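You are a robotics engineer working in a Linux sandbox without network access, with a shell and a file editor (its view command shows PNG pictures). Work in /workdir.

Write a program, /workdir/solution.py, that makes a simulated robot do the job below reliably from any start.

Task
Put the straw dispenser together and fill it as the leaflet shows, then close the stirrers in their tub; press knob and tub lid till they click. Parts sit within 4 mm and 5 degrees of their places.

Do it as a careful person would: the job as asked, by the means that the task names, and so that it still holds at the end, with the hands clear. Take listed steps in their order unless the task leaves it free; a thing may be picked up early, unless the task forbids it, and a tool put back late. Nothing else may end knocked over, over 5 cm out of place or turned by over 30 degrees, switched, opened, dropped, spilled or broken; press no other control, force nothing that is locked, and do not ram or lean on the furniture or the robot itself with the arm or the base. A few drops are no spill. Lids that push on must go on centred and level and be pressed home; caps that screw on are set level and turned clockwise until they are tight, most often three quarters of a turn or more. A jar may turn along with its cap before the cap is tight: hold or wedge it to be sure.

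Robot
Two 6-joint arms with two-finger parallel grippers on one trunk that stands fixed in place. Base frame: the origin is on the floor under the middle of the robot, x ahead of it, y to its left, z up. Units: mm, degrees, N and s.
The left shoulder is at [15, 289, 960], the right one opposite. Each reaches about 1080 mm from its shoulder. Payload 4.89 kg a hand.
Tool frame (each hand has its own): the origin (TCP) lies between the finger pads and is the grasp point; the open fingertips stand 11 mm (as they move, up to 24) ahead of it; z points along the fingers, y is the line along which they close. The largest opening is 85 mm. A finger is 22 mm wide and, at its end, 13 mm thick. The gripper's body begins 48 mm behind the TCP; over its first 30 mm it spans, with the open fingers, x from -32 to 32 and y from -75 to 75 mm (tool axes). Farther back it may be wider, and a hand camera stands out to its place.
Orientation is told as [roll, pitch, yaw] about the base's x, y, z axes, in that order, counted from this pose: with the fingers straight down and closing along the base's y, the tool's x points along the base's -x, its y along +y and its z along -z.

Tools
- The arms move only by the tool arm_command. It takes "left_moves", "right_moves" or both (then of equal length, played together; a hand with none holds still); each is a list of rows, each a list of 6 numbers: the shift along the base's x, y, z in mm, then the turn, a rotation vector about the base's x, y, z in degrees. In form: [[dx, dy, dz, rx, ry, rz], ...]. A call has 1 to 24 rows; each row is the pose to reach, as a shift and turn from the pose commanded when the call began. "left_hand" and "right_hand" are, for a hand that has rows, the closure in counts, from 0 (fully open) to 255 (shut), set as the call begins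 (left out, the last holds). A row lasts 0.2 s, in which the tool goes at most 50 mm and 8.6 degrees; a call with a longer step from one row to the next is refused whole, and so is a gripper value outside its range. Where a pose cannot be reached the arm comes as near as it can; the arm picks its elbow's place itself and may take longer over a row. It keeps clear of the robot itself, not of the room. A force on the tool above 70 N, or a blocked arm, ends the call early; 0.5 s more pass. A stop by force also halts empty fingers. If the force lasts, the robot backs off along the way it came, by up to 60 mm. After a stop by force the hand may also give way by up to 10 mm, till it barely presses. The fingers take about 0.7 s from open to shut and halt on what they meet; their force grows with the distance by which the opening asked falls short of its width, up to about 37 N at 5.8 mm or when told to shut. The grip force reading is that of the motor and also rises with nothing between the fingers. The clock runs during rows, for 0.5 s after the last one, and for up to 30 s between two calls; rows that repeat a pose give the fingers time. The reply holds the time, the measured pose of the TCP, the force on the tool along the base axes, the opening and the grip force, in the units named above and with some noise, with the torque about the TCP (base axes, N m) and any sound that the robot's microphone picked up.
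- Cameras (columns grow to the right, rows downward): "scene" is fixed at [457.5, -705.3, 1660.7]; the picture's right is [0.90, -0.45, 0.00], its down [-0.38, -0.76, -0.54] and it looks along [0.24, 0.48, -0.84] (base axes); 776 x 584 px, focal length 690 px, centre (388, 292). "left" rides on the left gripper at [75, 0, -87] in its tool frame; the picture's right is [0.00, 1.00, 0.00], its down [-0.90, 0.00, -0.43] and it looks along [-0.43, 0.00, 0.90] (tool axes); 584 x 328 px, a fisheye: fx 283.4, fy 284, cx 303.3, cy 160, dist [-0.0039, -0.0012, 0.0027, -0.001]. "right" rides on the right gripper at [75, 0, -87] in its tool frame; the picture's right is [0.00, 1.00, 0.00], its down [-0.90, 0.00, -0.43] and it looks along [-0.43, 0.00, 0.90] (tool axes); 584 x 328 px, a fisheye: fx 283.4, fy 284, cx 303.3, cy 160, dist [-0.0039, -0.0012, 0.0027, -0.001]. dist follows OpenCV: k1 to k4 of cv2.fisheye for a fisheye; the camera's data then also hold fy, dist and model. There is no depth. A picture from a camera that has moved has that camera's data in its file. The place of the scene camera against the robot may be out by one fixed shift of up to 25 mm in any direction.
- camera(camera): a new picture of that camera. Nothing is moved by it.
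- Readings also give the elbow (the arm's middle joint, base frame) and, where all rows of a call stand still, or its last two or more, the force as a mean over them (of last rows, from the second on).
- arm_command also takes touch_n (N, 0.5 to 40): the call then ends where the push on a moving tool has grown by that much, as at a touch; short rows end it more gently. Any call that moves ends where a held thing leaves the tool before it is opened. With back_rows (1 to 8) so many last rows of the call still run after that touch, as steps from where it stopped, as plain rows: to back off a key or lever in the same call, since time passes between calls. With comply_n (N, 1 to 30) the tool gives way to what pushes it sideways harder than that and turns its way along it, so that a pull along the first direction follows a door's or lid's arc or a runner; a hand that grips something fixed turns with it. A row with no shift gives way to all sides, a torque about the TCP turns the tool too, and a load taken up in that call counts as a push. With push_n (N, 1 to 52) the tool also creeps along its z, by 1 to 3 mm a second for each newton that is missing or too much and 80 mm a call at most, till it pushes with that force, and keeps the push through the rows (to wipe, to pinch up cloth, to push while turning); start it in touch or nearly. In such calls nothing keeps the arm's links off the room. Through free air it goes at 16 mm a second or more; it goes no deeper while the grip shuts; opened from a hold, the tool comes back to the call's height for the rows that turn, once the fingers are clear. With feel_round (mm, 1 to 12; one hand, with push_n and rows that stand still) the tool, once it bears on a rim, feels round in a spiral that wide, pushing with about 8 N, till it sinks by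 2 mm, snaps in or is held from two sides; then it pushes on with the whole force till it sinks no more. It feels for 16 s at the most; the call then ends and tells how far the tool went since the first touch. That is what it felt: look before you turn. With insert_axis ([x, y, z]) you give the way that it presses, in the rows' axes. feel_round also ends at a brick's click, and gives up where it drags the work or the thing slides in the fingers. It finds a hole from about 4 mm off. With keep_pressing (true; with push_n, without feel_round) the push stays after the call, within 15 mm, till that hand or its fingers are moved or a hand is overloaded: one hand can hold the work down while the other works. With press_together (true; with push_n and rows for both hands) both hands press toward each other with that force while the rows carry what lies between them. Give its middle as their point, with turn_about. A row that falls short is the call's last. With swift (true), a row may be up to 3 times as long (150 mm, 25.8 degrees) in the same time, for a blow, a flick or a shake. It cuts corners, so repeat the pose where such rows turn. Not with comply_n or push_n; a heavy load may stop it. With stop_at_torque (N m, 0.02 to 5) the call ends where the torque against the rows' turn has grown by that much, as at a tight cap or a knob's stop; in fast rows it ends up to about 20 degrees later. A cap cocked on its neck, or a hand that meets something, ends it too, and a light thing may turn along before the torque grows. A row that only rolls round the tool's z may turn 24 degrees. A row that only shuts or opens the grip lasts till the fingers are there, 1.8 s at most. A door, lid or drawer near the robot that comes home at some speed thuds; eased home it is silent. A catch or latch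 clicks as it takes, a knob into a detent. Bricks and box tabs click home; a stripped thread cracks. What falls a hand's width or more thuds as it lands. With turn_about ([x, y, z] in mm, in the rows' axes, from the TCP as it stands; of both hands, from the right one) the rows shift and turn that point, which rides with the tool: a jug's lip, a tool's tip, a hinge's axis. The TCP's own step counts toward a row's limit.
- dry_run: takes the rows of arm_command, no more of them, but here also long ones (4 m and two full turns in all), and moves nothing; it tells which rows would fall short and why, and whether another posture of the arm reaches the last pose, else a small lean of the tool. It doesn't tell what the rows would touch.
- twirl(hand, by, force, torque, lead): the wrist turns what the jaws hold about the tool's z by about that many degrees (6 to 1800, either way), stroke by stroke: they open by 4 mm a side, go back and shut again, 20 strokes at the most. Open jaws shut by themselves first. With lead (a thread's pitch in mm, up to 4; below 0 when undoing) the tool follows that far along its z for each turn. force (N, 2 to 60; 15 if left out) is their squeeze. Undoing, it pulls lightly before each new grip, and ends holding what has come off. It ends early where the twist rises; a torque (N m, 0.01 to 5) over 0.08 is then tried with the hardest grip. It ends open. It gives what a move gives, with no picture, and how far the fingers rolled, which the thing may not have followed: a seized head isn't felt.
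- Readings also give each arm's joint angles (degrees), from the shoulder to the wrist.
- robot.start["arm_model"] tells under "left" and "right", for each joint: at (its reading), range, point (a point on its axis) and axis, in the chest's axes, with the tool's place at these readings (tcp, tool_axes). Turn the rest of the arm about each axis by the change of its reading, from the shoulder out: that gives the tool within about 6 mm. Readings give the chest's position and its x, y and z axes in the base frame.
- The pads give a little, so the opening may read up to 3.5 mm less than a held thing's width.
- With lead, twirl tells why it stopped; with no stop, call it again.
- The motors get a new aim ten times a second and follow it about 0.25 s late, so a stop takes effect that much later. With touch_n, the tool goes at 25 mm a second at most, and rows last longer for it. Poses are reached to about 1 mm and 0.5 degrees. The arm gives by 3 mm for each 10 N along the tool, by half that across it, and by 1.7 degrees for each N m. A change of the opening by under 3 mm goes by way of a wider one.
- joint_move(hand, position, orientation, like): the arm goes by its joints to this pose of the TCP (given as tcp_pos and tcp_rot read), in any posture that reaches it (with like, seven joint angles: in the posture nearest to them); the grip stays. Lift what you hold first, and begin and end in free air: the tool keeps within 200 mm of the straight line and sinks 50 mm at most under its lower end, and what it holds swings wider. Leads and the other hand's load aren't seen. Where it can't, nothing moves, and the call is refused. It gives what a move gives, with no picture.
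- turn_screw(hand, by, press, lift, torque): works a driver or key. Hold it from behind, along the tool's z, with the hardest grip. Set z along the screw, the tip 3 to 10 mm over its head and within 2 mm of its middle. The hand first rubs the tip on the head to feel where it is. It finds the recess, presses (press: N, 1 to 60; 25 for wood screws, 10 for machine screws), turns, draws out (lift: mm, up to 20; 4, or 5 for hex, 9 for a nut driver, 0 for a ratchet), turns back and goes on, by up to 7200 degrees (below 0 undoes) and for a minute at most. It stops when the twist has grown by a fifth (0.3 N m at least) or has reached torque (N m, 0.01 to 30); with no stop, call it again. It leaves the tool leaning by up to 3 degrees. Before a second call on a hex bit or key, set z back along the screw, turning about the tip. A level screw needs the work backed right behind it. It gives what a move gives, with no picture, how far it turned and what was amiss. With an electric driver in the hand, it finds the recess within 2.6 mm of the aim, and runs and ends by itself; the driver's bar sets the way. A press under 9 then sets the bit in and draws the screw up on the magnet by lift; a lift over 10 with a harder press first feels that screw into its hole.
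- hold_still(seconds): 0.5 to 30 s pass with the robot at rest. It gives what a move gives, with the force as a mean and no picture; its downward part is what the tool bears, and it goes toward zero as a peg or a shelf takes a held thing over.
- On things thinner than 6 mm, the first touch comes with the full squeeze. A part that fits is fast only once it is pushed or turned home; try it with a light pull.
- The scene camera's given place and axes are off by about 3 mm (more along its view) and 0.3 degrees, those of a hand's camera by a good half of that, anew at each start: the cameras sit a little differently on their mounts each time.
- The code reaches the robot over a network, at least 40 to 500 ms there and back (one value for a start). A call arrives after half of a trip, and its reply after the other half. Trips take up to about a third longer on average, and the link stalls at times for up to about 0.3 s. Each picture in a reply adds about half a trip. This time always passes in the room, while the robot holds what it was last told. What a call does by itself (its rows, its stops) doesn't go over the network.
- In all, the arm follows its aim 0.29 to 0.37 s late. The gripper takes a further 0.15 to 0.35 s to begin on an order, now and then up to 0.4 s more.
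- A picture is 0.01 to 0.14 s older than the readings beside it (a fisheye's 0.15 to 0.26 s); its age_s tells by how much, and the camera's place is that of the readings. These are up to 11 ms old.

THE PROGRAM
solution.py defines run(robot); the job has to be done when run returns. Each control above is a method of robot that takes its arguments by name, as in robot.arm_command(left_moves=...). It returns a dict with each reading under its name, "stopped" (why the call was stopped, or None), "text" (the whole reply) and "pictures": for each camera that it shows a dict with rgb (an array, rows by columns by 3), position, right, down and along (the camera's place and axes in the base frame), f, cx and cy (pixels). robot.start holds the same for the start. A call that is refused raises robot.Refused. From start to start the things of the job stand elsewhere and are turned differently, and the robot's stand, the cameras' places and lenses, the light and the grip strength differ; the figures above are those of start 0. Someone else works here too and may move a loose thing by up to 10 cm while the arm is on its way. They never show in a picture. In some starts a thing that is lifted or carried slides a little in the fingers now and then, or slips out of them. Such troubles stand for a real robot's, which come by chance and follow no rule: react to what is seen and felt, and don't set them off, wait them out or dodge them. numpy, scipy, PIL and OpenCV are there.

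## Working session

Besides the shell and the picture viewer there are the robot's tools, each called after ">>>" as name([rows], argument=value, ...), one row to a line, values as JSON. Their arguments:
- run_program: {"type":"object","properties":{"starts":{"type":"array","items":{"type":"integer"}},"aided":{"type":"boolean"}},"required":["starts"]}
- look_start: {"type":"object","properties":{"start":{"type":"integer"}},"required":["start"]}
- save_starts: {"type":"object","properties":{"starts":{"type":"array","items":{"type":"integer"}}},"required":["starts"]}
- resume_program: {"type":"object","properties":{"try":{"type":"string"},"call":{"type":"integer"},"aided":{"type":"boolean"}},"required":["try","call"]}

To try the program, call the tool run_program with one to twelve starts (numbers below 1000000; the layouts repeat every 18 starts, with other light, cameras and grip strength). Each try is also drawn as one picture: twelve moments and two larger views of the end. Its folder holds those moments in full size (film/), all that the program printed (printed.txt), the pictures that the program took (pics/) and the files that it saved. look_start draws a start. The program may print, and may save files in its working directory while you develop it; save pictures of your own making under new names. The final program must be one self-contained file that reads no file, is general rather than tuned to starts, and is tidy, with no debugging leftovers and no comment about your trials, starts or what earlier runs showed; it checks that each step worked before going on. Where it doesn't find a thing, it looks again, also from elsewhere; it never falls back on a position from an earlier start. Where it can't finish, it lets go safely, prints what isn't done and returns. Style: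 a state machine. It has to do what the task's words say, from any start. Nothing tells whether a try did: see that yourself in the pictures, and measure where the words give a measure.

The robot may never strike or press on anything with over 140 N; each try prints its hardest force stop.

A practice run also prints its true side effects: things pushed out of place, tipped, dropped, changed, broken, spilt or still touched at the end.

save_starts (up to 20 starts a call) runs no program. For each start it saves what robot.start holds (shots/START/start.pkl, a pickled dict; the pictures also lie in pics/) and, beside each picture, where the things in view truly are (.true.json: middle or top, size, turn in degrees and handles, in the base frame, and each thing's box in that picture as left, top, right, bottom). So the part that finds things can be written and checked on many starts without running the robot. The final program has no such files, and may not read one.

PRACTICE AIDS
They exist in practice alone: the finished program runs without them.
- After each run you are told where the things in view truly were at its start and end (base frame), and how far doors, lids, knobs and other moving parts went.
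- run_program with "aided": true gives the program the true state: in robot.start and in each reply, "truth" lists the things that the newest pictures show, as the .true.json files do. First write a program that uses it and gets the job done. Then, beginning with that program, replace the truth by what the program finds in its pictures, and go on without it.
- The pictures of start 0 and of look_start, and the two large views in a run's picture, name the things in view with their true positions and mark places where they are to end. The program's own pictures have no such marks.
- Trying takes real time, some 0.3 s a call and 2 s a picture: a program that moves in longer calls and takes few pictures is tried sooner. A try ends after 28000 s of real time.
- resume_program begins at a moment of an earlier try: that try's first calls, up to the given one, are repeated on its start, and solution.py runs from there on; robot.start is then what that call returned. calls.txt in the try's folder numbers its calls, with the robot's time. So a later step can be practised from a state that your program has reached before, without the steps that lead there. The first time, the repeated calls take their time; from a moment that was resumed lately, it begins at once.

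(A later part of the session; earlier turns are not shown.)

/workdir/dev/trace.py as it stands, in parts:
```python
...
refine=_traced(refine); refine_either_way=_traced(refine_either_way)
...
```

>>> run_program(starts=[31,36,38,39,44,52], aided=true)

```text
start 31: the program ran to its end; ended at 878 s after 363 calls; force stops 0; side effects: none; picture: runs/022_start31/film.png
truly, at the start (base frame, mm): dispenser case middle [594.0, -75.0, 802.0], turned -54.0 degrees; jumbo straw middle [634.0, -395.0, 767.0], turned -180.0 degrees; jumbo straw middle [603.0, -395.0, 767.0], turned -180.0 degrees; jumbo straw middle [572.0, -395.0, 767.0], turned -180.0 degrees; jumbo straw middle [541.0, -395.0, 767.0], turned -180.0 degrees; straw trough middle [747.0, -395.0, 756.0], turned -90.0 degrees; grooved roller middle [676.0, -395.0, 766.0], turned 0.0 degrees; dispenser window middle [640.0, 255.0, 790.0], turned -90.0 degrees; dispenser cover middle [734.0, 239.0, 771.0], turned 81.0 degrees; slim stirrer tub middle [551.0, 358.0, 807.0], turned 158.0 degrees; stirrer bundle middle [530.0, 255.0, 805.0], turned -90.0 degrees; roller knob middle [494.0, -395.0, 765.0], turned 0.0 degrees; slim tub lid middle [530.0, 167.0, 754.0], turned -90.0 degrees; tub parts board middle [625.0, 255.0, 755.0], turned -90.0 degrees; straw parts board middle [625.0, -395.0, 753.0], turned -90.0 degrees
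truly, at the end (base frame, mm): dispenser case middle [594.0, -75.0, 802.0], turned -54.0 degrees; jumbo straw middle [611.0, -116.0, 801.0], turned 37.0 degrees; jumbo straw middle [622.0, -106.0, 795.0], turned 36.0 degrees; jumbo straw middle [637.0, -96.0, 805.0], turned -144.0 degrees; jumbo straw middle [629.0, -100.0, 800.0], turned 36.0 degrees; straw trough middle [594.0, -127.0, 756.0], turned -54.0 degrees; grooved roller middle [623.0, -113.0, 784.0], turned -144.0 degrees; dispenser window middle [606.0, -119.0, 822.0], turned -54.0 degrees; dispenser cover middle [632.0, -101.0, 877.0], turned 126.0 degrees; slim stirrer tub middle [526.0, 38.0, 807.0], turned 135.0 degrees; stirrer bundle middle [529.0, 40.0, 809.0], turned -118.0 degrees; roller knob middle [698.0, -215.0, 785.0], turned -144.0 degrees; slim tub lid middle [526.0, 38.0, 865.0], turned -84.0 degrees; straw parts board middle [625.0, -395.0, 753.0], turned -90.0 degrees; scrap tray middle [685.0, 510.0, 755.0], turned -90.0 degrees; tub parts board middle [625.0, 255.0, 755.0], turned -90.0 degrees
knob, pick: the right arm was stopped: stopped in row 6 (right hand): the held thing left the tool; the commanded pose is now the measured one
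The dispenser is put together and filled, and the stirrer tub is closed.

start 36: the program ran to its end; ended at 811 s after 344 calls; force stops 0; side effects: none; picture: runs/022_start36/film.png
truly, at the start (base frame, mm): dispenser case middle [757.0, -228.0, 802.0], turned 3.0 degrees; jumbo straw middle [775.0, -484.0, 767.0], turned -176.0 degrees; jumbo straw middle [744.0, -486.0, 767.0], turned -176.0 degrees; jumbo straw middle [713.0, -488.0, 767.0], turned -176.0 degrees; jumbo straw middle [682.0, -491.0, 767.0], turned -176.0 degrees; straw trough middle [963.0, -456.0, 754.0], turned 172.0 degrees; grooved roller middle [817.0, -480.0, 766.0], turned 4.0 degrees; dispenser window middle [778.0, 131.0, 790.0], turned -89.0 degrees; dispenser cover middle [928.0, 129.0, 771.0], turned -172.0 degrees; slim stirrer tub middle [665.0, 190.0, 807.0], turned 92.0 degrees; stirrer bundle middle [668.0, 128.0, 805.0], turned -89.0 degrees; roller knob middle [636.0, -494.0, 765.0], turned 4.0 degrees; slim tub lid middle [631.0, 13.0, 754.0], turned -67.0 degrees; tub parts board middle [763.0, 130.0, 755.0], turned -89.0 degrees
truly, at the end (base frame, mm): dispenser case middle [765.0, -176.0, 802.0], turned -136.0 degrees; jumbo straw middle [734.0, -207.0, 804.0], turned -45.0 degrees; jumbo straw middle [748.0, -223.0, 805.0], turned 135.0 degrees; jumbo straw middle [744.0, -216.0, 800.0], turned 134.0 degrees; straw trough middle [715.0, -184.0, 756.0], turned 44.0 degrees; grooved roller middle [730.0, -211.0, 784.0], turned 135.0 degrees; dispenser window middle [723.0, -194.0, 822.0], turned -136.0 degrees; dispenser cover middle [744.0, -217.0, 877.0], turned -136.0 degrees; slim stirrer tub middle [868.0, -94.0, 807.0],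 turned 77.0 degrees; stirrer bundle middle [870.0, -96.0, 809.0], turned -102.0 degrees; roller knob middle [640.0, -300.0, 785.0], turned -45.0 degrees; slim tub lid middle [868.0, -94.0, 865.0], turned -81.0 degrees; straw parts board middle [768.0, -484.0, 753.0], turned -86.0 degrees; fresh cartridge middle [840.0, 618.0, 825.0], turned -90.0 degrees
The dispenser is put together and filled, and the stirrer tub is closed.

start 38: the program ran to its end; ended at 787 s after 378 calls; force stops 0; side effects: none; picture: runs/022_start38/film.png
truly, at the start (base frame, mm): dispenser case middle [808.0, -69.0, 802.0], turned 150.0 degrees; jumbo straw middle [841.0, -391.0, 767.0], turned 180.0 degrees; jumbo straw middle [810.0, -391.0, 767.0], turned 180.0 degrees; jumbo straw middle [779.0, -390.0, 767.0], turned 180.0 degrees; jumbo straw middle [748.0, -390.0, 767.0], turned 180.0 degrees; straw trough middle [1033.0, -376.0, 754.0], turned -171.0 degrees; grooved roller middle [884.0, -391.0, 766.0], turned 0.0 degrees; dispenser window middle [844.0, 262.0, 790.0], turned -87.0 degrees; dispenser cover middle [934.0, 266.0, 771.0], turned -87.0 degrees; slim stirrer tub middle [787.0, 241.0, 807.0], turned 0.0 degrees; stirrer bundle middle [734.0, 257.0, 805.0], turned -87.0 degrees; roller knob middle [702.0, -390.0, 765.0], turned 0.0 degrees; slim tub lid middle [661.0, 219.0, 752.0], turned -164.0 degrees
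truly, at the end (base frame, mm): dispenser case middle [711.0, -66.0, 802.0], turned -90.0 degrees; jumbo straw middle [701.0, -109.0, 802.0], turned 0.0 degrees; jumbo straw middle [715.0, -109.0, 795.0], turned 0.0 degrees; jumbo straw middle [725.0, -109.0, 800.0], turned 0.0 degrees; straw trough middle [681.0, -109.0, 756.0], turned -90.0 degrees; grooved roller middle [712.0, -114.0, 784.0], turned -180.0 degrees; dispenser window middle [695.0, -109.0, 822.0], turned -90.0 degrees; dispenser cover middle [728.0, -108.0, 877.0], turned -90.0 degrees; slim stirrer tub middle [725.0, 65.0, 807.0], turned 1.0 degrees; roller knob middle [713.0, -241.0, 785.0], turned 0.0 degrees; slim tub lid middle [725.0, 65.0, 865.0], turned -130.0 degrees
window, insert: it caught 82.8 mm short of its seat
window, insert: it caught 81.7 mm short of its seat
window, insert: it caught 81.1 mm short of its seat
window, insert: it caught 81.0 mm short of its seat
window, insert: it caught 81.3 mm short of its seat
The dispenser is put together and filled, and the stirrer tub is closed.

start 39: the program ran to its end; ended at 890 s after 346 calls; force stops 0; side effects: none; picture: runs/022_start39/film.png
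truly, at the start (base frame, mm): dispenser case middle [770.0, -112.0, 802.0], turned 158.0 degrees; jumbo straw middle [784.0, -395.0, 767.0], turned -180.0 degrees; jumbo straw middle [753.0, -395.0, 767.0], turned -180.0 degrees; jumbo straw middle [722.0, -395.0, 767.0], turned -180.0 degrees; jumbo straw middle [691.0, -395.0, 767.0], turned -180.0 degrees; straw trough middle [897.0, -395.0, 756.0], turned -90.0 degrees; grooved roller middle [826.0, -395.0, 766.0], turned 0.0 degrees; dispenser window middle [796.0, 242.0, 790.0], turned -88.0 degrees; dispenser cover middle [982.0, 258.0, 769.0], turned -21.0 degrees; slim stirrer tub middle [713.0, 328.0, 807.0], turned -54.0 degrees; stirrer bundle middle [686.0, 239.0, 805.0], turned -88.0 degrees; roller knob middle [644.0, -395.0, 765.0], turned 0.0 degrees; slim tub lid middle [629.0, 309.0, 754.0], turned -163.0 degrees; straw parts board middle [775.0, -395.0, 753.0], turned -90.0 degrees; tub parts board middle [781.0, 242.0, 755.0], turned -88.0 degrees
truly, at the end (base frame, mm): dispenser case middle [687.0, -77.0, 802.0], turned -81.0 degrees; jumbo straw middle [784.0, -395.0, 767.0], turned -180.0 degrees; jumbo straw middle [753.0, -395.0, 767.0], turned -180.0 degrees; jumbo straw middle [722.0, -395.0, 767.0], turned -180.0 degrees; jumbo straw middle [691.0, -395.0, 767.0], turned -180.0 degrees; straw trough middle [666.0, -123.0, 756.0], turned -81.0 degrees; grooved roller middle [696.0, -125.0, 784.0], turned 9.0 degrees; dispenser window middle [843.0, -9.0, 742.0], turned -92.0 degrees; dispenser cover middle [982.0, 258.0, 769.0], turned -21.0 degrees; slim stirrer tub middle [713.0, 328.0, 807.0], turned -54.0 degrees; stirrer bundle middle [686.0, 239.0, 805.0], turned -88.0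 degrees; roller knob middle [717.0, -250.0, 785.0], turned 9.0 degrees; slim tub lid middle [629.0, 309.0, 754.0], turned -163.0 degrees; straw parts board middle [775.0, -395.0, 753.0], turned -90.0 degrees
knob, pick: the right arm was stopped: stopped in row 6 (right hand): the held thing left the tool; the commanded pose is now the measured one
knob, insert: it caught 10.6 mm short of its seat
window, insert: it caught 3.4 mm short of its seat
window, align: it is not to be seen in the fingers
window, align: it is not to be seen in the fingers
window, align: it is not to be seen in the fingers
window, align: it is not to be seen in the fingers
window, locate: the window has moved
window, insert: it caught 4.2 mm short of its seat
window, align: it is not to be seen in the fingers
window, align: it is not to be seen in the fingers
window, align: it is not to be seen in the fingers
window, locate: the window has moved
window, insert: it caught 3.0 mm short of its seat
window, align: it is not to be seen in the fingers
window, align: it is not to be seen in the fingers
window, align: it is not to be seen in the fingers
window, locate: the window is not where it was
Not done: window, straw 1, straw 2, straw 3, straw 4, cover, tub, bundle, lid

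start 44: the program ran to its end; ended at 830 s after 327 calls; force stops 0; side effects: none; picture: runs/022_start44/film.png
truly, at the start (base frame, mm): dispenser case middle [667.0, 9.0, 802.0], turned -15.0 degrees; jumbo straw middle [692.0, -323.0, 767.0], turned 179.0 degrees; jumbo straw middle [661.0, -322.0, 767.0], turned 179.0 degrees; jumbo straw middle [630.0, -321.0, 767.0], turned 179.0 degrees; jumbo straw middle [599.0, -321.0, 767.0], turned 179.0 degrees; straw trough middle [873.0, -379.0, 754.0], turned 108.0 degrees; grooved roller middle [734.0, -324.0, 766.0], turned -1.0 degrees; dispenser window middle [682.0, 310.0, 790.0], turned -87.0 degrees; dispenser cover middle [835.0, 337.0, 770.0], turned 27.0 degrees; slim stirrer tub middle [591.0, 404.0, 807.0], turned -35.0 degrees; stirrer bundle middle [572.0, 305.0, 805.0], turned -87.0 degrees; roller knob middle [552.0, -320.0, 765.0], turned -1.0 degrees; slim tub lid middle [523.0, 216.0, 754.0], turned -52.0 degrees; straw parts board middle [683.0, -322.0, 753.0], turned -91.0 degrees; tub parts board middle [667.0, 310.0, 755.0], turned -87.0 degrees; dispenser leaflet middle [960.0, -20.0, 873.0], turned -90.0 degrees
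truly, at the end (base frame, mm): dispenser case middle [676.0, -7.0, 802.0], turned -51.0 degrees; jumbo straw middle [720.0, -27.0, 805.0], turned -141.0 degrees; jumbo straw middle [715.0, -34.0, 800.0], turned 39.0 degrees; jumbo straw middle [704.0, -42.0, 804.0], turned 38.0 degrees; straw trough middle [679.0, -59.0, 756.0], turned 129.0 degrees; grooved roller middle [707.0, -45.0, 784.0], turned -142.0 degrees; dispenser window middle [690.0, -51.0, 822.0], turned -51.0 degrees; dispenser cover middle [715.0, -30.0, 877.0], turned -51.0 degrees; slim stirrer tub middle [606.0, 103.0, 807.0], turned -54.0 degrees; stirrer bundle middle [607.0, 102.0, 809.0], turned -104.0 degrees; roller knob middle [786.0, -144.0, 785.0], turned 38.0 degrees; slim tub lid middle [606.0, 103.0, 865.0], turned -71.0 degrees; tub parts board middle [667.0, 310.0, 755.0], turned -87.0 degrees; straw parts board middle [684.0, -322.0, 753.0], turned -91.0 degrees; scrap tray middle [735.0, 560.0, 755.0], turned -90.0 degrees
The dispenser is put together and filled, and the stirrer tub is closed.

start 52: the program ran to its end; ended at 861 s after 350 calls; force stops 0; side effects: none; picture: runs/022_start52/film.png
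truly, at the start (base frame, mm): dispenser case middle [768.0, -48.0, 802.0], turned -178.0 degrees; jumbo straw middle [784.0, -345.0, 767.0], turned -180.0 degrees; jumbo straw middle [753.0, -345.0, 767.0], turned -180.0 degrees; jumbo straw middle [722.0, -345.0, 767.0], turned -180.0 degrees; jumbo straw middle [691.0, -345.0, 767.0], turned -180.0 degrees; straw trough middle [967.0, -301.0, 755.0], turned -15.0 degrees; grooved roller middle [826.0, -345.0, 766.0], turned 0.0 degrees; dispenser window middle [774.0, 287.0, 790.0], turned -90.0 degrees; dispenser cover middle [935.0, 335.0, 770.0], turned 48.0 degrees; slim stirrer tub middle [658.0, 414.0, 807.0], turned -80.0 degrees; stirrer bundle middle [664.0, 286.0, 805.0], turned -90.0 degrees; roller knob middle [644.0, -345.0, 765.0], turned 0.0 degrees; slim tub lid middle [707.0, 198.0, 754.0], turned 130.0 degrees; straw parts board middle [775.0, -345.0, 753.0], turned -90.0 degrees; tub parts board middle [759.0, 287.0, 755.0], turned -90.0 degrees
truly, at the end (base frame, mm): dispenser case middle [646.0, -31.0, 802.0], turned -90.0 degrees; jumbo straw middle [784.0, -345.0, 767.0], turned -180.0 degrees; jumbo straw middle [753.0, -345.0, 767.0], turned -180.0 degrees; jumbo straw middle [722.0, -345.0, 767.0], turned -180.0 degrees; jumbo straw middle [691.0, -345.0, 767.0], turned -180.0 degrees; straw trough middle [617.0, -72.0, 756.0], turned -90.0 degrees; grooved roller middle [647.0, -79.0, 784.0], turned 180.0 degrees; dispenser window middle [774.0, 287.0, 790.0], turned -90.0 degrees; dispenser cover middle [935.0, 335.0, 770.0], turned 48.0 degrees; slim stirrer tub middle [658.0, 414.0, 807.0], turned -80.0 degrees; stirrer bundle middle [664.0, 286.0, 805.0], turned -90.0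 degrees; roller knob middle [660.0, -261.0, 763.0], turned -8.0 degrees; slim tub lid middle [707.0, 198.0, 754.0], turned 130.0 degrees
case, insert: it caught 20.1 mm short of its seat
case, insert: it caught 20.0 mm short of its seat
case, insert: it caught 19.9 mm short of its seat
case, insert: it caught 20.5 mm short of its seat
case, insert: it caught 20.4 mm short of its seat
case, locate: the case has moved
knob, pick: it is not where it was
knob, choose: no hand can take it to its seat
knob, choose: no hand can take it to its seat
knob, choose: no hand can take it to its seat
knob, choose: no hand can take it to its seat
knob, choose: no hand can take it to its seat
knob, choose: no hand can take it to its seat
Not done: knob, window, straw 1, straw 2, straw 3, straw 4, cover, tub, bundle, lid
```

```bash
cd /workdir; cat > dev/tr.sh <<'E'
#!/bin/bash
# tr.sh run from-regex count [width]: trace lines, without plain pictures and case fits
awk -v a="$2" '$0~a{p=1} p{print}' /workdir/runs/$1/trace.txt | grep -vE "pic (left|right) *$|@case_views case x2|^    find" | sed -E 's/stopped in row [0-9]+ \((left|right) hand\): the force on the tool changed.*/TOUCH/; s/ cpu[0-9]+//; s/  +/ /g; s/refine(_either_way)?@//; s/ merit -?[0-9]+//; s/-0\.0/0/g; s/ watched True obs/ obs/' | uniq -f3 | head -$3 | cut -c1-${4:-130}
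E
chmod +x dev/tr.sh; dev/tr.sh 022_start39 "== pick window" 42; echo; dev/tr.sh 022_start38 "== align window" 200 | grep -E "T-inhand|slid|TOUCH|T \[|T-case" | head -24
```

```text
== pick window n186 t482
 187 t488 l15 [-365.6 158.7 136.6|0.5 0.0 -7.6] F[-0.6 0.1 0.5] M[ 2 -2 2] o26.1 g0.0
 188 pic left T-lying [-0.4 0.3 42.9] yaw -180 tilt 0
 pick window x1 d[0.6 -0.4 0.0|0.0 0.0 0.0] share 0.96
 pick window x3 d[0.1 0.1 0.7|0.3 0.1 0.0] share 0.98
 189 t490 l3 [-365.5 158.0 137.7|0.5 0.0 -7.6] F[-0.5 0.2 0.5] M[ 4 -1 -1] o26.1 g0.1
 190 t492 l3 [-365.4 158.0 137.7|0.5 0.0 -7.6] F[-0.1 -0.5 0.1] M[-2 2 4] o26.1 g0.0
 191 t493 l3 [-365.6 158.0 136.3|0.5 0.0 -7.6] F[ 0.1 0.4 -0.6] M[ 2 3 -1] o26.1 g0.0
 192 t496 l12T [-365.0 159.4 92.2|0.5 0.0 -7.6] F[ 0.4 -0.2 -0.6] M[-2 -6 -3] o26.1 g0.0
 193 t499 l3 [-365.1 159.1 92.2|0.6 -0.4 -7.5] F[-0.1 -0.5 -0.2] M[-6 -1 4] o5.9 g30.5
 194 t501 l6 [-341.5 156.6 42.7|0.7 -0.4 -7.6] F[ 0.4 -0.9 -1.2] M[0 2 1] o5.6 g30.1
== carry window n194 t501
 195 t506 l18 [-2.8 -18.2 131.9|0 -0.1 -0.2] F[-0.2 0. -0.6] M[-2 2 0] o5.6 g30.8
== align window n195 t506
 196 pic left T-inhand [ 0.1 0.1 42.1] yaw 0 tilt 0
 197 t512 r24 [124.7 -74.6 259.8|-0.1 -46.3 155.9] F[0.9 0.9 0.1] M[-1 -1 -3] o84.7 g0.2
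 198 pic right T-inhand [ 0.1 0. 42. ] yaw 0 tilt 0
 track window x2 d[-0.2 0.1 -0.6|0.0 0.5 -0.2] share 0.85
 track window x2 d[0.2 0.0 -0.5|0.0 0.5 -0.2] share 0.85
 199 t517 l3 [-2.2 -17.8 132.4|0.2 0 -0.3] F[-0.2 0.2 -1.4] M[-2 1 -2] o5.6 g30.3
 200 t519 l3 [-0.2 -18.5 132.8|-0.3 -0.1 0.2] F[ 0.5 0.2 -1. ] M[ 0 5 -1] o5.6 g30.0
 201 t520 l3 [0.5 -17.2 133.3|0.2 0.1 0.2] F[-0.4 0.1 -0.7] M[ 3 0 -1] o5.6 g30.1
 slid [-0.5 0.2 0.4|0 0.5 0.2] obs [124.2 -74.7 259.8|-0.1 -46.3 155.5]
== insert window n201 t520
 202 t525 l22T [1.8 -16.5 44.3|0.1 -0.8 -0.1] F[-0.5 -0.1 0.3] M[ 2 5 -2] o5.7 g29.8 TOUCH
!! TROUBLE it caught 3.4 mm short of its seat
== recover window n202 t525
 203 t529 l14 [1.8 -16.9 133.0|0.1 -0.9 -0.1] F[ 0.1 -0.5 -0.4] M[-1 -1 -1] o5.7 g29.9
== carry window n203 t529
 204 pic left T-inhand [12.6 -0. 63.8] yaw 0 tilt 34
 track window x2 d[1.0 -0.2 -0.1|0.0 0.1 0.1] share 0.18
 track window x2 d[-11.1 -0.2 -6.8|0 6.6 0.8] share 0.24
!! TROUBLE it is not to be seen in the fingers
== recover window n205 t529
 206 pic left T-inhand [12.6 -0. 63.8] yaw 0 tilt 34
 track window x2 d[0.6 -0.6 -0.1|0 0.1 -0.1] share 0.17
 track window x2 d[-9.4 -0.1 -8.8|0.0 5.3 0.9] share 0.21
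!! TROUBLE it is not to be seen in the fingers
== recover window n207 t529
 208 pic left T-inhand [12.6 -0. 63.8] yaw 0 tilt 34
 track window x2 d[1.3 -0.2 -0.2|0.0 0 0.3] share 0.16
 track window x2 d[-16.5 -0.1 -7.0|0.0 8.0 1.4] share 0.27

 144 pic left T-inhand [-9.4 0.3 42.9] yaw 0 tilt 0
 146 pic right T-inhand [-9.4 0.3 42.9] yaw 0 tilt 0
 slid [-0.1 1.0 -1.2|0 0.1 -0.3] obs [124.8 -87.9 262.7|0 -46.1 149.7]
 148 t333 l22T [0.3 -17.1 123.3|-0.1 0.2 0.2] F[ 1.4 0.6 -0.6] M[-3 3 -1] o6.3 g34.1 TOUCH
 150 pic left T-inhand [-9.9 -1. 41.6] yaw -1 tilt 2
 slid [2.2 0.2 -1.2|0 2.0 0] obs [124.9 -88.3 262.7|0 -46.1 149.6]
 154 t341 l22T [1.1 -17.9 122.1|0.1 0.4 0.1] F[-0.6 0.4 -1.3] M[ 1 3 -2] o6.3 g34.0 TOUCH
 156 pic left T-inhand [-8.3 -1.2 41.4] yaw -0 tilt 3
 slid [0.7 -0.3 -0.8|0.0 2.2 -0.1] obs [124.9 -88.7 262.7|0 -46.1 149.5]
 159 t347 l22T [-0.7 -17.5 121.4|-0.2 0.6 0.1] F[-0.2 -0.2 -1.1] M[0 2 0] o6.3 g34.4 TOUCH
 161 pic left T-inhand [-5.6 -0.5 41.3] yaw -0 tilt 2
 slid [0.2 0.2 0|0.1 1.6 0.0] obs [124.9 -88.4 262.7|0 -46.1 149.6]
 165 t355 l22T [-0.3 -18.7 121.4|-0.1 0.6 0.1] F[ 0.6 0.2 -0.6] M[-1 0 -5] o6.3 g34.2 TOUCH
 167 pic left T-inhand [-5.7 -1.1 41.3] yaw -0 tilt 2
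 slid [0.9 -0.1 -0.9|-0.1 2.2 0.1] obs [124.8 -88.4 262.7|0 -46.1 149.5]
 170 t362 l22T [-1.1 -17.0 121.8|0.1 0.3 0] F[-0.2 0. -0.5] M[ 1 1 -2] o6.3 g34.7 TOUCH
 174 t373 l10T [-359.6 131.8 30.3|-0.1 0.4 2.9] F[ 0.4 -0.2 -0.9] M[-3 3 -3] o6.3 g34.6 TOUCH
 184 t392 l12T [-390.6 132.6 91.8|0 -14.9 2.6] F[-0.5 0.1 0.3] M[-3 1 4] o26.3 g0.1
 188 pic left T-inhand [ 0.1 -0.4 42.5] yaw -0 tilt 0
 190 pic right T-inhand [ 0.1 -0.3 42.5] yaw -0 tilt 0
 slid [-0.1 1.0 -0.4|0 0.2 -0.3] obs [124.2 -88.5 263.7|0 -45.8 149.8]
 192 t414 l22T [0.6 -17.3 39.3|0.1 0 0.1] F[0.4 0.4 0.6] M[ 0 4 -1] o5.7 g34.1 TOUCH
 196 pic left T-case [ 1.2 -18.5 82. ] yaw -0 tilt 0
 207 t442 r12T [296.4 34.6 45.8|-0.3 0.2 179.9] F[ 0.2 -0.3 0.1] M[ 2 0 -3] o18.9 g0.1
```

```bash
cd /workdir && dev/tr.sh 022_start52 "== pick case" 22; for s in 31 36 38 39 44 52; do dev/tr.sh 022_start$s "== thread" 9 | grep -E "T \[" ; done
```

```text
== pick case n39 t102
 40 t107 r16 [-19.4 54.7 155.2|0.1 -0.1 -179.7] F[-0.1 -0.1 -0.1] M[ 2 1 -1] o26.4 g0.0
 41 pic right T-lying [-43.3 -0.6 62. ] yaw 0 tilt 0
 pick case x1 d[-0.3 0.0 0|0.0 0.0 0.1] share 0.78
 pick case x3 d[0 0 0.0|0.0 0 0.0] share 0.81
 42 t109 r3 [-19.9 53.8 156.0|-0.1 0.1 179.9] F[-0. -0.4 -0.4] M[-2 0 -2] o26.4 g0.0
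 43 t110 r3 [-19.1 54.2 156.3|-0.1 0.1 179.9] F[ 0.7 -0.1 -0.2] M[-4 1 5] o26.4 g0.0
 44 t114 r12T [-18.7 53.4 111.2|-0.1 0.1 179.9] F[ 0.6 -0.1 -0.6] M[-1 -2 1] o26.4 g0.0
 45 t116 r3 [-18.7 54.9 111.1|-0.3 0.1 -180.0] F[0.3 4.7 0.4] M[ 5 -19 3] o4.3 g30.5
 46 t117 r4 [725.6 -52.4 759.7|0.4 0.0 -178.4] F[ 0.6 -5.9 0.1] M[-10 -4 12] o4.3 g30.9
== carry case n46 t117
 47 t123 r24 [648.0 -71.6 777.1|0.1 0.1 -93.6] F[ -0.3 0.7 -12.8] M[ -7 -43 2] o4.3 g30.7
 48 t124 r5 [648.1 -73.8 760.9|-0.1 0.1 -90.0] F[ 4.5 -0.8 -5.6] M[ -6 -18 -1] o4.3 g30.9
== insert case n48 t124
 49 t126 r8T [648.2 -73.7 760.5|-0.5 0.2 -90.0] F[ 0.5 -0.7 -9.8] M[ -2 -15 -1] o4.3 g31.4 TOUCH
!! TROUBLE it caught 20.1 mm short of its seat
== recover case n49 t126
 50 t127 r3 [648.3 -73.7 760.4|-0.5 0.2 -90.0] F[-0.9 0.3 -7.4] M[-3 -7 0] o4.3 g31.1
== carry case n50 t127
 51 t129 r8T [647.9 -73.7 760.6|-0.7 0.2 -90.0] F[ 0.2 0.8 -7.8] M[-10 -23 -3] o4.3 g30.7 TOUCH
!! TROUBLE it caught 20.0 mm short of its seat
== recover case n51 t129
 79 t210 r13T [0.8 0.3 126.9|-0.2 2.3 -0.1] F[-1.7 0.2 -0.5] M[ 1 3 -4] o29.7 g36.9 TOUCH
 81 t216 r13T [0.2 -0.6 64.8|0.1 0 0.0] F[ 0.4 0.2 -0.7] M[-3 -1 0] o29.7 g37.4
 104 t271 r13T [0.7 0.3 126.0|0.1 2.3 -0.1] F[-0.5 -0.4 -0.4] M[-1 1 3] o29.7 g40.1 TOUCH
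 106 t276 r13T [0.3 -0.8 65.3|0.1 -0.1 0.3] F[-3. -4.1 1.3] M[-11 -4 1] o29.7 g40.7
 100 t235 r13T [-0.9 0.6 125.9|-0.2 2.3 -0.3] F[-0.6 -0.6 -0.1] M[ 2 -2 -2] o29.7 g35.9 TOUCH
 102 t239 r13T [0 0.1 64.2|0.0 -0.2 0.0] F[-0.1 0.3 -1.2] M[-2 1 1] o29.7 g36.0
 104 t282 r13T [-0.4 0.2 126.6|-0.2 2.5 -0.1] F[-0.9 0.4 0.2] M[-1 -4 -1] o29.9 g31.4 TOUCH
 106 t288 r13T [0.4 0.2 65.3|-0.1 0.2 -0.3] F[-0.1 -1.9 -0.7] M[ -3 -6 -18] o29.9 g31.5
 98 t265 r13T [0.7 0.1 126.4|0.3 2.6 0.1] F[-0.2 -0.7 -1.1] M[0 4 0] o29.7 g25.8 TOUCH
 100 t270 r13T [0.1 0.0 64.5|0.3 0.0 0] F[-0.7 -1.1 -1.2] M[-3 2 0] o29.7 g26.2
 164 t387 r13T [0.7 0.1 125.3|0.2 2.4 0.1] F[-0.8 -0.4 -0.3] M[ 0 -1 -2] o30.1 g33.5 TOUCH
 166 t392 r13T [0.1 -0.6 64.5|0 0.1 0.1] F[ 0.9 0.3 -1. ] M[-1 2 -2] o30.1 g34.3
```

```bash
cd /workdir && ls && ls dev src runs | head -100 && wc -l src/*.py && cat src/10_geom.py src/20_shapes.py
```

```text
__pycache__
dev
pics
runs
shots
solution.py
src
start0
v
dev:
base.py
build.sh
e1.py
e2.py
e3.py
e4.py
e5.py
e6.py
e7.py
ed.py
layouts.py
lib.py
m_case.py
m_parts.py
m_parts2.py
meas.py
mock.py
mockall.sh
mont.py
q.py
r1.py
r2.py
sum.sh
sv.py
t1.py
t2.py
t3.py
t4.py
t5.py
t6.py
tr.sh
trace.py
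vis.py
x1.py

runs:
002_start0
003_start13
004_start4
005_start4
006_start4
007_start4
008_start4
009_start15
010_start15
011_start15
012_start15
013_start15
014_start18
014_start19
014_start20
014_start21
014_start22
014_start23
014_start24
014_start25
014_start26
015_start27
015_start28
015_start29
015_start30
015_start31
015_start32
015_start33
015_start34
015_start35
016_start19
016_start31
017_start19
019_start31
021_start19
021_start31
021_start40
021_start41
021_start42
021_start43
022_start31
022_start36
022_start38
022_start39
022_start44
022_start52

src:
10_geom.py
20_shapes.py
30_vision.py
40_arm.py
50_cell.py
60_parts.py
70_job.py
   88 src/10_geom.py
  310 src/20_shapes.py
  305 src/30_vision.py
  158 src/40_arm.py
  177 src/50_cell.py
  170 src/60_parts.py
  380 src/70_job.py
 1588 total
import collections
import copy
import functools
import itertools
import re

import cv2
import numpy as np
from scipy import fft
from scipy.spatial.transform import Rotation

TABLE = 740.0
BOARD = 748.0
X, Y, Z = np.eye(3)


class Trouble(Exception):
    """A step did not go as it should; the state machine decides what follows."""


# ---------------------------------------------------------------- poses (4 x 4, mm and degrees)

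def shift(x=0.0, y=0.0, z=0.0):
    T = np.eye(4)
    T[:3, 3] = x, y, z
    return T


def turn(x=0.0, y=0.0, z=0.0):
    T = np.eye(4)
    T[:3, :3] = cv2.Rodrigues(np.radians([float(x), float(y), float(z)]))[0]
    return T


def twist(six):
    return shift(*six[:3]) @ turn(*six[3:])


def inv(T):
    U = np.eye(4)
    U[:3, :3] = T[:3, :3].T
    U[:3, 3] = -T[:3, :3].T @ T[:3, 3]
    return U


def place(T, points):
    return points @ T[:3, :3].T + T[:3, 3]


def norm(v):
    return np.linalg.norm(v, axis=-1)


def unit(v):
    v = np.asarray(v, float)
    return v / (norm(v)[..., None] + 1e-12)


def step_between(A, B):
    """Shift and rotation vector, in base axes, that take pose A to pose B."""
    rotation = Rotation.from_matrix(B[:3, :3] @ A[:3, :3].T).as_rotvec(degrees=True)
    return np.r_[B[:3, 3] - A[:3, 3], rotation]


def stepped(T, step):
    U = turn(*step[3:]) @ T
    U[:3, 3] = T[:3, 3] + step[:3]
    return U


def apart(A, B):
    step = step_between(A, B)
    return norm(step[:3]), norm(step[3:])


def heading(T):
    return np.degrees(np.arctan2(T[1, 0], T[0, 0]))


def lean(T):
    return np.degrees(np.arccos(np.clip(T[2, 2], -1, 1)))


def raised(T, height):
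    return shift(z=height) @ T


DOWN = turn(y=180)


# ---------------------------------------------------------------- what the things look like
# An outline is a table with a row for each edge point: its place, the edge's direction,
# a point on the inner side, and the colour step expected inwards (zero: any step will do).

ANY = (0.0, 0.0, 0.0)
DARK = (-0.15, -0.65, -0.2)
LIGHT = (0.4, 0.3, 0.3)
RED = (1.0, -0.5, -0.5)
YELLOW = (0.5, 0.5, -1.0)
TEAL = (-1.0, 0.3, 0.3)


def edge_rows(points, directions, inside, colour):
    rows = np.empty((len(points), 12))
    rows[:, :3], rows[:, 3:6], rows[:, 6:9], rows[:, 9:] = points, directions, inside, colour
    return rows


def line(a, b, colour=ANY, inwards=(0, 0, 0), pitch=5.0):
    a, b = np.array(a, float), np.array(b, float)
    count = max(2, int(norm(b - a) / pitch))
    points = a + (b - a) * ((np.arange(count) + 1) / (count + 1))[:, None]
    return edge_rows(points, unit(b - a), points + inwards, colour)


def circle(centre, radius, axis=Z, colour=ANY, pitch=3.0):
    u = unit(np.cross(axis, Y))
    v = np.cross(axis, u)
    angle = np.linspace(0, 2 * np.pi, max(12, int(2 * np.pi * radius / pitch)), endpoint=False)[:, None]
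    points = centre + radius * (np.cos(angle) * u + np.sin(angle) * v)
    return edge_rows(points, np.cos(angle) * v - np.sin(angle) * u, centre, colour)


def barrel(a, b, radius, eye, colour=ANY, radius_b=None, pitch=4.0, ends=(True, True)):
    """Silhouette of a cylinder or cone from a to b."""
    a, b = np.array(a, float), np.array(b, float)
    radius_b = radius_b or radius
    axis = unit(b - a)
    slope = (radius_b - radius) / norm(b - a)
    along = (eye - a) @ axis
    across = eye - a - along * axis
    edges = [np.empty((0, 12))]
    cos = (radius + slope * along) / (norm(across) + 1e-6)
    if abs(cos) < 1:
        for side in (1, -1):
            out = cos * unit(across) + side * np.sqrt(1 - cos * cos) * np.cross(axis, unit(across))
            edges.append(line(a + radius * out, b + radius_b * out, colour, -out, pitch))
    for centre, r, sign, wanted in ((a, radius, -1, ends[0]), (b, radius_b, 1, ends[1])):
        if wanted:
            rim = circle(centre, r, axis, colour, min(pitch, 3.0))
            wall_seen = np.sum((unit(rim[:, :3] - centre) - slope * axis) * (eye - rim[:, :3]), 1) > 0
            rim[:, 6:9] = (a + b) / 2
            edges.append(rim[wall_seen != (sign * (eye - centre) @ axis > 0)])
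    return np.vstack(edges)


def block(low, high, eye, colour=ANY, pitch=5.0, corner=0.0):
    """Silhouette of a box."""
    bounds = np.array([low, high], float)
    seen = np.array([eye < bounds[0], eye > bounds[1]])
    edges = [np.empty((0, 12))]
    for k, m, n in itertools.product(range(3), range(2), range(2)):
        i, j = (k + 1) % 3, (k + 2) % 3
        if seen[m, i] != seen[n, j] and bounds[1, k] - bounds[0, k] > 2 * corner + 2:
            ends, inwards = np.empty((2, 3)), np.zeros(3)
            ends[:, k], ends[:, i], ends[:, j] = bounds[:, k] + [corner, -corner], bounds[m, i], bounds[n, j]
            inwards[i], inwards[j] = 1 - 2 * m, 1 - 2 * n
            edges.append(line(*ends, colour, inwards, pitch))
    return np.vstack(edges)


def case_outline(eye):
    """Origin: on the table under the middle of the roller; x to the knob, y to the back."""
    edges = [line([-208, y, 6], [121, y, 6], pitch=7) for y in (-63.3, 61.9)]
    edges += [line([x, -63, 6], [x, 62, 6]) for x in (-208.8, 121.3)]
    edges += [line([-112, y, 124.5], [112, y, 124.5], pitch=7) for y in (52.7, 54.9)]
    edges += [circle([-173, 13, 37], r, pitch=5) for r in (24.1, 26.1)]
    edges.append(line([-112, 52.7, 77.8], [112, 52.7, 77.8], DARK, -Y - Z))
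    if eye[1] > 16 - 0.55 * (eye[2] - 57):
        edges.append(line([-112, 16, 57], [112, 16, 57], DARK, Y))
    for side in (1, -1):
        mirror = np.array([side, 1, 1])
        pieces = [([112, 16, 57], [112, 52.7, 77.8], DARK, -side * X), ([118, 54.9, 6], [118, 54.9, 124.5])]
        for x in (112, 118):
            pieces += [([x, 8.5, 124.5], [x, 53, 124.5]), ([x, -26, 124.5], [x, -8.5, 124.5]),
                       ([x, -27.8, 6], [x, -27.8, 123]), ([x, -4.45, 41], [x, -4.45, 117]),
                       ([x, 4.45, 41], [x, 4.45, 117])]
        pieces += [([112, y, 124.5], [118, y, 124.5], ANY, (0, 0, 0), 1.5) for y in (-8.5, 8.5)]
        for y, out in ((-23.4, -1), (-11.8, 1)):
            x = 112 if (eye[1] - y) * out > 0 else 108
            pieces.append(([x, y, 38], [x, y, 117], DARK, -out * Y))
        edges += [line(mirror * a, mirror * b, *rest) for a, b, *rest in pieces]
    return np.vstack(edges)


def case_solids():
    solids = [((-208.8, -63.3, 0), (121.3, 61.9, 8)), ((-118, 52.7, 0), (118, 54.9, 124.5))]
    for x, channel in ((-118, -112), (112, 108)):
        solids += [((x, -27.8, 0), (x + 6, -4.5, 124)), ((x, 4.5, 0), (x + 6, 54.9, 124.5)),
                   ((x, -5, 0), (x + 6, 5, 40.4)), ((channel, -23.4, 36), (channel + 4, -11.8, 118))]
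    ramp = shift(0, 16, 57) @ turn(x=29.5)
    return solids + [((-112, 0, -6), (112, 42, 0), ramp), ((-191, -5, 0), (-155, 31, 37))]


def trough_outline(eye):
    edges = [block((-103.1, -28.4, 0.5), (103.1, 28.4, 16.7), eye, DARK, pitch=3, corner=7.5)]
    for side in (1, -1) if norm(eye) < 220 else ():
        if eye[1] * side < 10:
            edges.append(line([-96, 26.5 * side, 16.7], [96, 26.5 * side, 16.7], DARK, -side * Y, 3))
    return np.vstack(edges)


def roller_outline(eye):
    return np.vstack([barrel(-107.3 * X, 107.3 * X, 14.6, eye, DARK, pitch=5),
                      barrel(113 * X, 121 * X, 3.9, eye, ANY, pitch=3, ends=(False, False)),
                      barrel(-121 * X, -113 * X, 3.9, eye, ANY, pitch=3, ends=(False, False))])


def long_axle_outline(eye):
    """Only a view from abeam tells it from the edge of the board."""
    rows = barrel(120 * X, 131 * X, 3.9, eye, LIGHT, pitch=1, ends=(False, False))
    return rows if abs(eye[0]) < 140 else rows[:0]


def knob_outline(eye):
    """The bore opens towards -x."""
    edges = [barrel(-6.6 * X, 7.4 * X, 15, eye, RED, pitch=2)]
    for x in (-6.6, 7.4):
        rim = circle(x * X, 15, X, RED, 2)
        rim[:, 6:9] = rim[:, :3] * [0, 1, 1]
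        faces = np.sum(rim[:, 6:9] * (eye - rim[:, :3]), 1) > 0
        edges = [edges[0][np.abs(edges[0][:, 0] - x) > 0.01]] + edges[1:] + [rim[faces]]
    if unit(eye + 11.6 * X)[0] < -0.3:
        edges.append(circle(-11.6 * X, 4.6, X, DARK, 1.5))
    dark = barrel(-11.6 * X, 11 * X, 15, eye, DARK, pitch=2.5)
    return np.vstack(edges + [dark[np.abs(dark[:, 0] - 0.4) > 8]])


def window_outline(eye):
    return block((-99.7, -2.9, 72), (99.7, 2.9, 83), eye, DARK, pitch=3)


def straw_outline(eye):
    return barrel(-98.5 * X, 98.5 * X, 5, eye, YELLOW)


def cover_outline(eye):
    edges = [barrel(35 * Z, 46 * Z, 11.8, eye, DARK, pitch=1.5)]
    across = np.linspace(-0.9, 0.9, 19)
    for side in (1, -1):
        low = 0 if eye[1] * side > 46 else 11.5
        edges.append(line([-121, 46 * side, low], [121, 46 * side, low]))
        arch = np.c_[np.full(19, 121.5 * side), 46 * across, 25 - 13.5 * across ** 2]
        edges.append(edge_rows(arch, unit(np.c_[0 * across, np.full(19, 46), -27 * across]), 0, ANY))
        if eye[0] * side > 122:
            edges.append(line([121.5 * side, -46, 0], [121.5 * side, 46, 0]))
    return np.vstack(edges)


def tub_outline(eye):
    return np.vstack([barrel(0 * Z, 114 * Z, 20.7, eye, radius_b=25.2, ends=(False, False)),
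                      circle(118 * Z, 25.8, pitch=2), circle(0.5 * Z, 20.7, pitch=4)])


def bundle_outline(eye):
    abeam = abs(unit(eye - 57 * Z)[2]) < 0.45
    rows = barrel((0 if abeam else 18) * Z, 114 * Z, 11.8, eye, RED, pitch=2.5, ends=(abeam, True))
    return rows[(rows[:, 2] < 40) | (rows[:, 2] > 74)]


def lid_outline(eye):
    return circle(12 * Z, 29.2, Z, LIGHT)


def board_outline(eye):
    return block((-159.5, -134.5, 0.5), (159.5, 134.5, 7.5), eye, TEAL, pitch=8, corner=6)


def leaflet_outline(eye):
    """Origin: the middle of its foot; x away from the robot."""
    top = np.array([138.0, 0, 263])
    edges = [line(-210 * Y + Z, 210 * Y + Z), line(top - 210 * Y, top + 210 * Y)]
    return np.vstack(edges + [line(y * Y, top + y * Y) for y in (-210, 210)])


def box(low, high, frame=np.eye(4)):
    """A solid: the pose of its middle and its half sizes."""
    low, high = np.array(low, float), np.array(high, float)
    return frame @ shift(*(low + high) / 2), (high - low) / 2


def round_solids(radius, low, high, frame=np.eye(4)):
    half = 0.92 * radius, 0.39 * radius
    return [((-half[0], -half[1], low), (half[0], half[1], high), frame @ turn(z=angle)) for angle in (0, 45, 90, 135)]


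def tube_solids(radius, low, high):
    return [((radius - 3, -0.4 * radius, low), (radius, 0.4 * radius, high), turn(z=angle)) for angle in range(0, 360, 45)]


def wire(solids, pitch):
    """Points along the edges of solids."""
    points = []
    for frame, half in solids:
        for k, a, b in itertools.product(range(3), (-1, 1), (-1, 1)):
            run = np.linspace(-1, 1, int(2 * half[k] / pitch) + 2)
            points.append(place(frame, np.roll(np.c_[run, a + 0 * run, b + 0 * run], k, 1) * half))
    return np.unique(np.vstack(points).round(1), axis=0)


def moved(T, solids):
    return [(T @ frame, half) for frame, half in solids]


def gap(these, those, enough=30.0):
    """A lower bound on the distance between two sets of solids, by separating axes."""
    (A, a), (B, b) = ([np.array(column) for column in zip(*solids)] for solids in (these, those))
    offset = B[None, :, :3, 3] - A[:, None, :3, 3]
    A, B = A[:, :3, :3].transpose(0, 2, 1), B[:, :3, :3].transpose(0, 2, 1)
    extent = (np.abs(A) * a[..., None]).sum(1)[:, None] + (np.abs(B) * b[..., None]).sum(1)
    i, j = np.nonzero((np.abs(offset) - extent).max(-1) < enough)
    axes = np.concatenate([A[i], B[j], unit(np.cross(A[i, :, None], B[j, None]).reshape(-1, 9, 3))], 1)
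    spans = np.concatenate([A[i] * a[i, :, None], B[j] * b[j, :, None]], 1)
    distance = np.abs(axes @ offset[i, j, :, None])[..., 0] - np.abs(axes @ spans.transpose(0, 2, 1)).sum(-1)
    return distance.max(1).min(initial=enough)


class Shape:
    """levels: heights at which its origin may rest. play: how far a first sighting may be off in each freedom.
    period: the turn about z after which it is the same (0: round). two_ended: it looks much the same turned about.
    telltale: a piece of its outline that only one of its ends has. fallen: attitude, level and play once toppled.
    reversible: either end may then be taken for its top."""

    def __init__(self, outline, solids, levels, play, period=360, two_ended=False, telltale=None, hides_itself=False,
                 fallen=None, reversible=False):
        self.outline, self.solids = outline, [box(*solid) for solid in solids]
        self.levels, self.play, self.fallen, self.reversible = levels, np.array(play, float), fallen, reversible
        self.period, self.two_ended, self.telltale = period, two_ended, telltale
        self.hiders = self.solids if hides_itself else []
        self.corners = wire(self.solids, 500)
        self.middle = (self.corners.min(0) + self.corners.max(0)) / 2
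        self.radius = norm(self.corners[:, :2]).max()

    def toppled(self, T):
        return self.fallen is not None and lean(T) > 45

    def play_at(self, T):
        return np.array(self.fallen[2], float) if self.toppled(T) else self.play

    def twins(self, T):
        """The poses in which it takes up the same room and serves as well."""
        if self.toppled(T) and self.period:
            return [T @ turn(x=angle) for angle in range(0, 360, 30)]
        ways = [T, T @ shift(*2 * self.middle) @ turn(y=180)] if self.toppled(T) and self.reversible else [T]
        return [U @ turn(z=angle) for U in ways for angle in range(0, 360, self.period or 30)]


def gap_between(A, B, shape):
    """How far apart two poses of a shape are at its rim, leaving out turns that do not show."""
    period = 180 if shape.two_ended else shape.period or 1e-6
    turned = abs((heading(A) - heading(B) + period / 2) % period - period / 2)
    return norm((A - B)[:2, 3]) + np.radians(turned) * shape.radius


LYING = turn(y=90)
FLAT = (4, 4, 0, 0, 0, 2)
SHAPES = {
    "case": Shape(case_outline, case_solids(), [TABLE], FLAT, hides_itself=True),
    "trough": Shape(trough_outline, [((-104, -29, 0), (104, 29, 2)), ((-104, -29, 0), (104, -26, 17)),
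                                     ((-104, 26, 0), (104, 29, 17)), ((-104, -29, 0), (-101, 29, 17)),
                                     ((101, -29, 0), (104, 29, 17))], [TABLE + 5], (4, 4, 3, 4, 4, 3), 180),
    "roller": Shape(roller_outline, round_solids(15, -108, 108, LYING) + [((-122, -3, -3), (134, 3, 3))],
                    [BOARD + 19, BOARD + 11], (4, 4, 2, 0, 1, 3), two_ended=True, telltale=long_axle_outline),
    "knob": Shape(knob_outline, round_solids(15, -12, 12, LYING), [BOARD + 16.5, TABLE + 15], (4, 4, 1, 0, 1, 10),
                  two_ended=True, fallen=(turn(y=-90), TABLE + 16, (3, 4, 4, 0, 1, 1))),
    "window": Shape(window_outline, [((-111, -1.5, 0), (111, 1.5, 83)), ((-100, -3, 72), (100, 3, 83))],
                    [BOARD + 1], (4, 4, 1.5, 0.3, 0.3, 3), 180),
    "straw": Shape(straw_outline, round_solids(5, -98.5, 98.5, LYING), [BOARD + 19, BOARD + 1], (4, 4, 3, 0, 1, 3), 180),
    "cover": Shape(cover_outline, [((-121.5, -46, 0), (121.5, 46, 13)), ((-121.5, -36, 0), (121.5, 36, 19)),
                                   ((-121.5, -22, 0), (121.5, 22, 24.5))] + round_solids(12, 35, 46),
                   [TABLE + 6], (4, 4, 3, 4, 4, 4), 180),
    "tub": Shape(tub_outline, round_solids(23, 0, 60) + tube_solids(25, 60, 118), [BOARD], (4, 4, 2, 0.5, 0.5, 0), 0,
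                 fallen=(turn(y=87.5), TABLE + 25, (3, 4, 4, 4, 2, 0))),
    "bundle": Shape(bundle_outline, round_solids(12, 0, 114), [BOARD + 1], (4, 4, 1.5, 0.5, 0.5, 0), 0,
                    fallen=(LYING, TABLE + 16, (3, 4, 4, 4, 2, 0)), reversible=True),
    "lid": Shape(lid_outline, round_solids(29.5, 0, 12), [TABLE + 6], (4, 4, 3, 8, 8, 0), 0),
    "board": Shape(board_outline, [((-160, -135, 0), (160, 135, 8))], [TABLE], FLAT, 180),
    "leaflet": Shape(leaflet_outline, [((0, -212, 0), (60, 212, 299), turn(y=27.7))], [TABLE], FLAT),
}


def fingertip(opening):
    """How far the fingertips stand ahead of the TCP."""
    return np.sqrt(57.2 ** 2 - (opening / 2 - 5.5) ** 2) - 32.7


@functools.lru_cache(None)
def hand_solids(opening):
    """The gripper in its tool frame."""
    pad, tip = opening / 2, fingertip(opening)
    link = np.degrees(np.arcsin((pad - 5.5) / 57.2))
    finger = [((-11, pad, tip - 38), (11, pad + 6.5, tip)), ((-11, pad + 6, tip - 40), (11, pad + 13, tip - 6)),
              ((-13, pad + 2, tip - 57), (13, pad + 31, tip - 41)), ((-13, 59, -93), (13, 76, -35)),
              ((-19, -7, -6), (19, 7, 58), shift(0, 13, -81) @ turn(x=-link))]
    solids = [box(*b) for b in finger]
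    body = [((-16, -22, -100), (16, 22, -49)), ((-20, -60, -100), (20, 60, -75)), ((-55, -18, -122), (-30, 18, -83)),
            ((-14, -17, -27), (14, 17, -1), shift(75, 0, -87) @ turn(y=-25.5))]
    return solids + moved(turn(z=180), solids) + [box(*b) for b in body + round_solids(38, -145, -99)]
```

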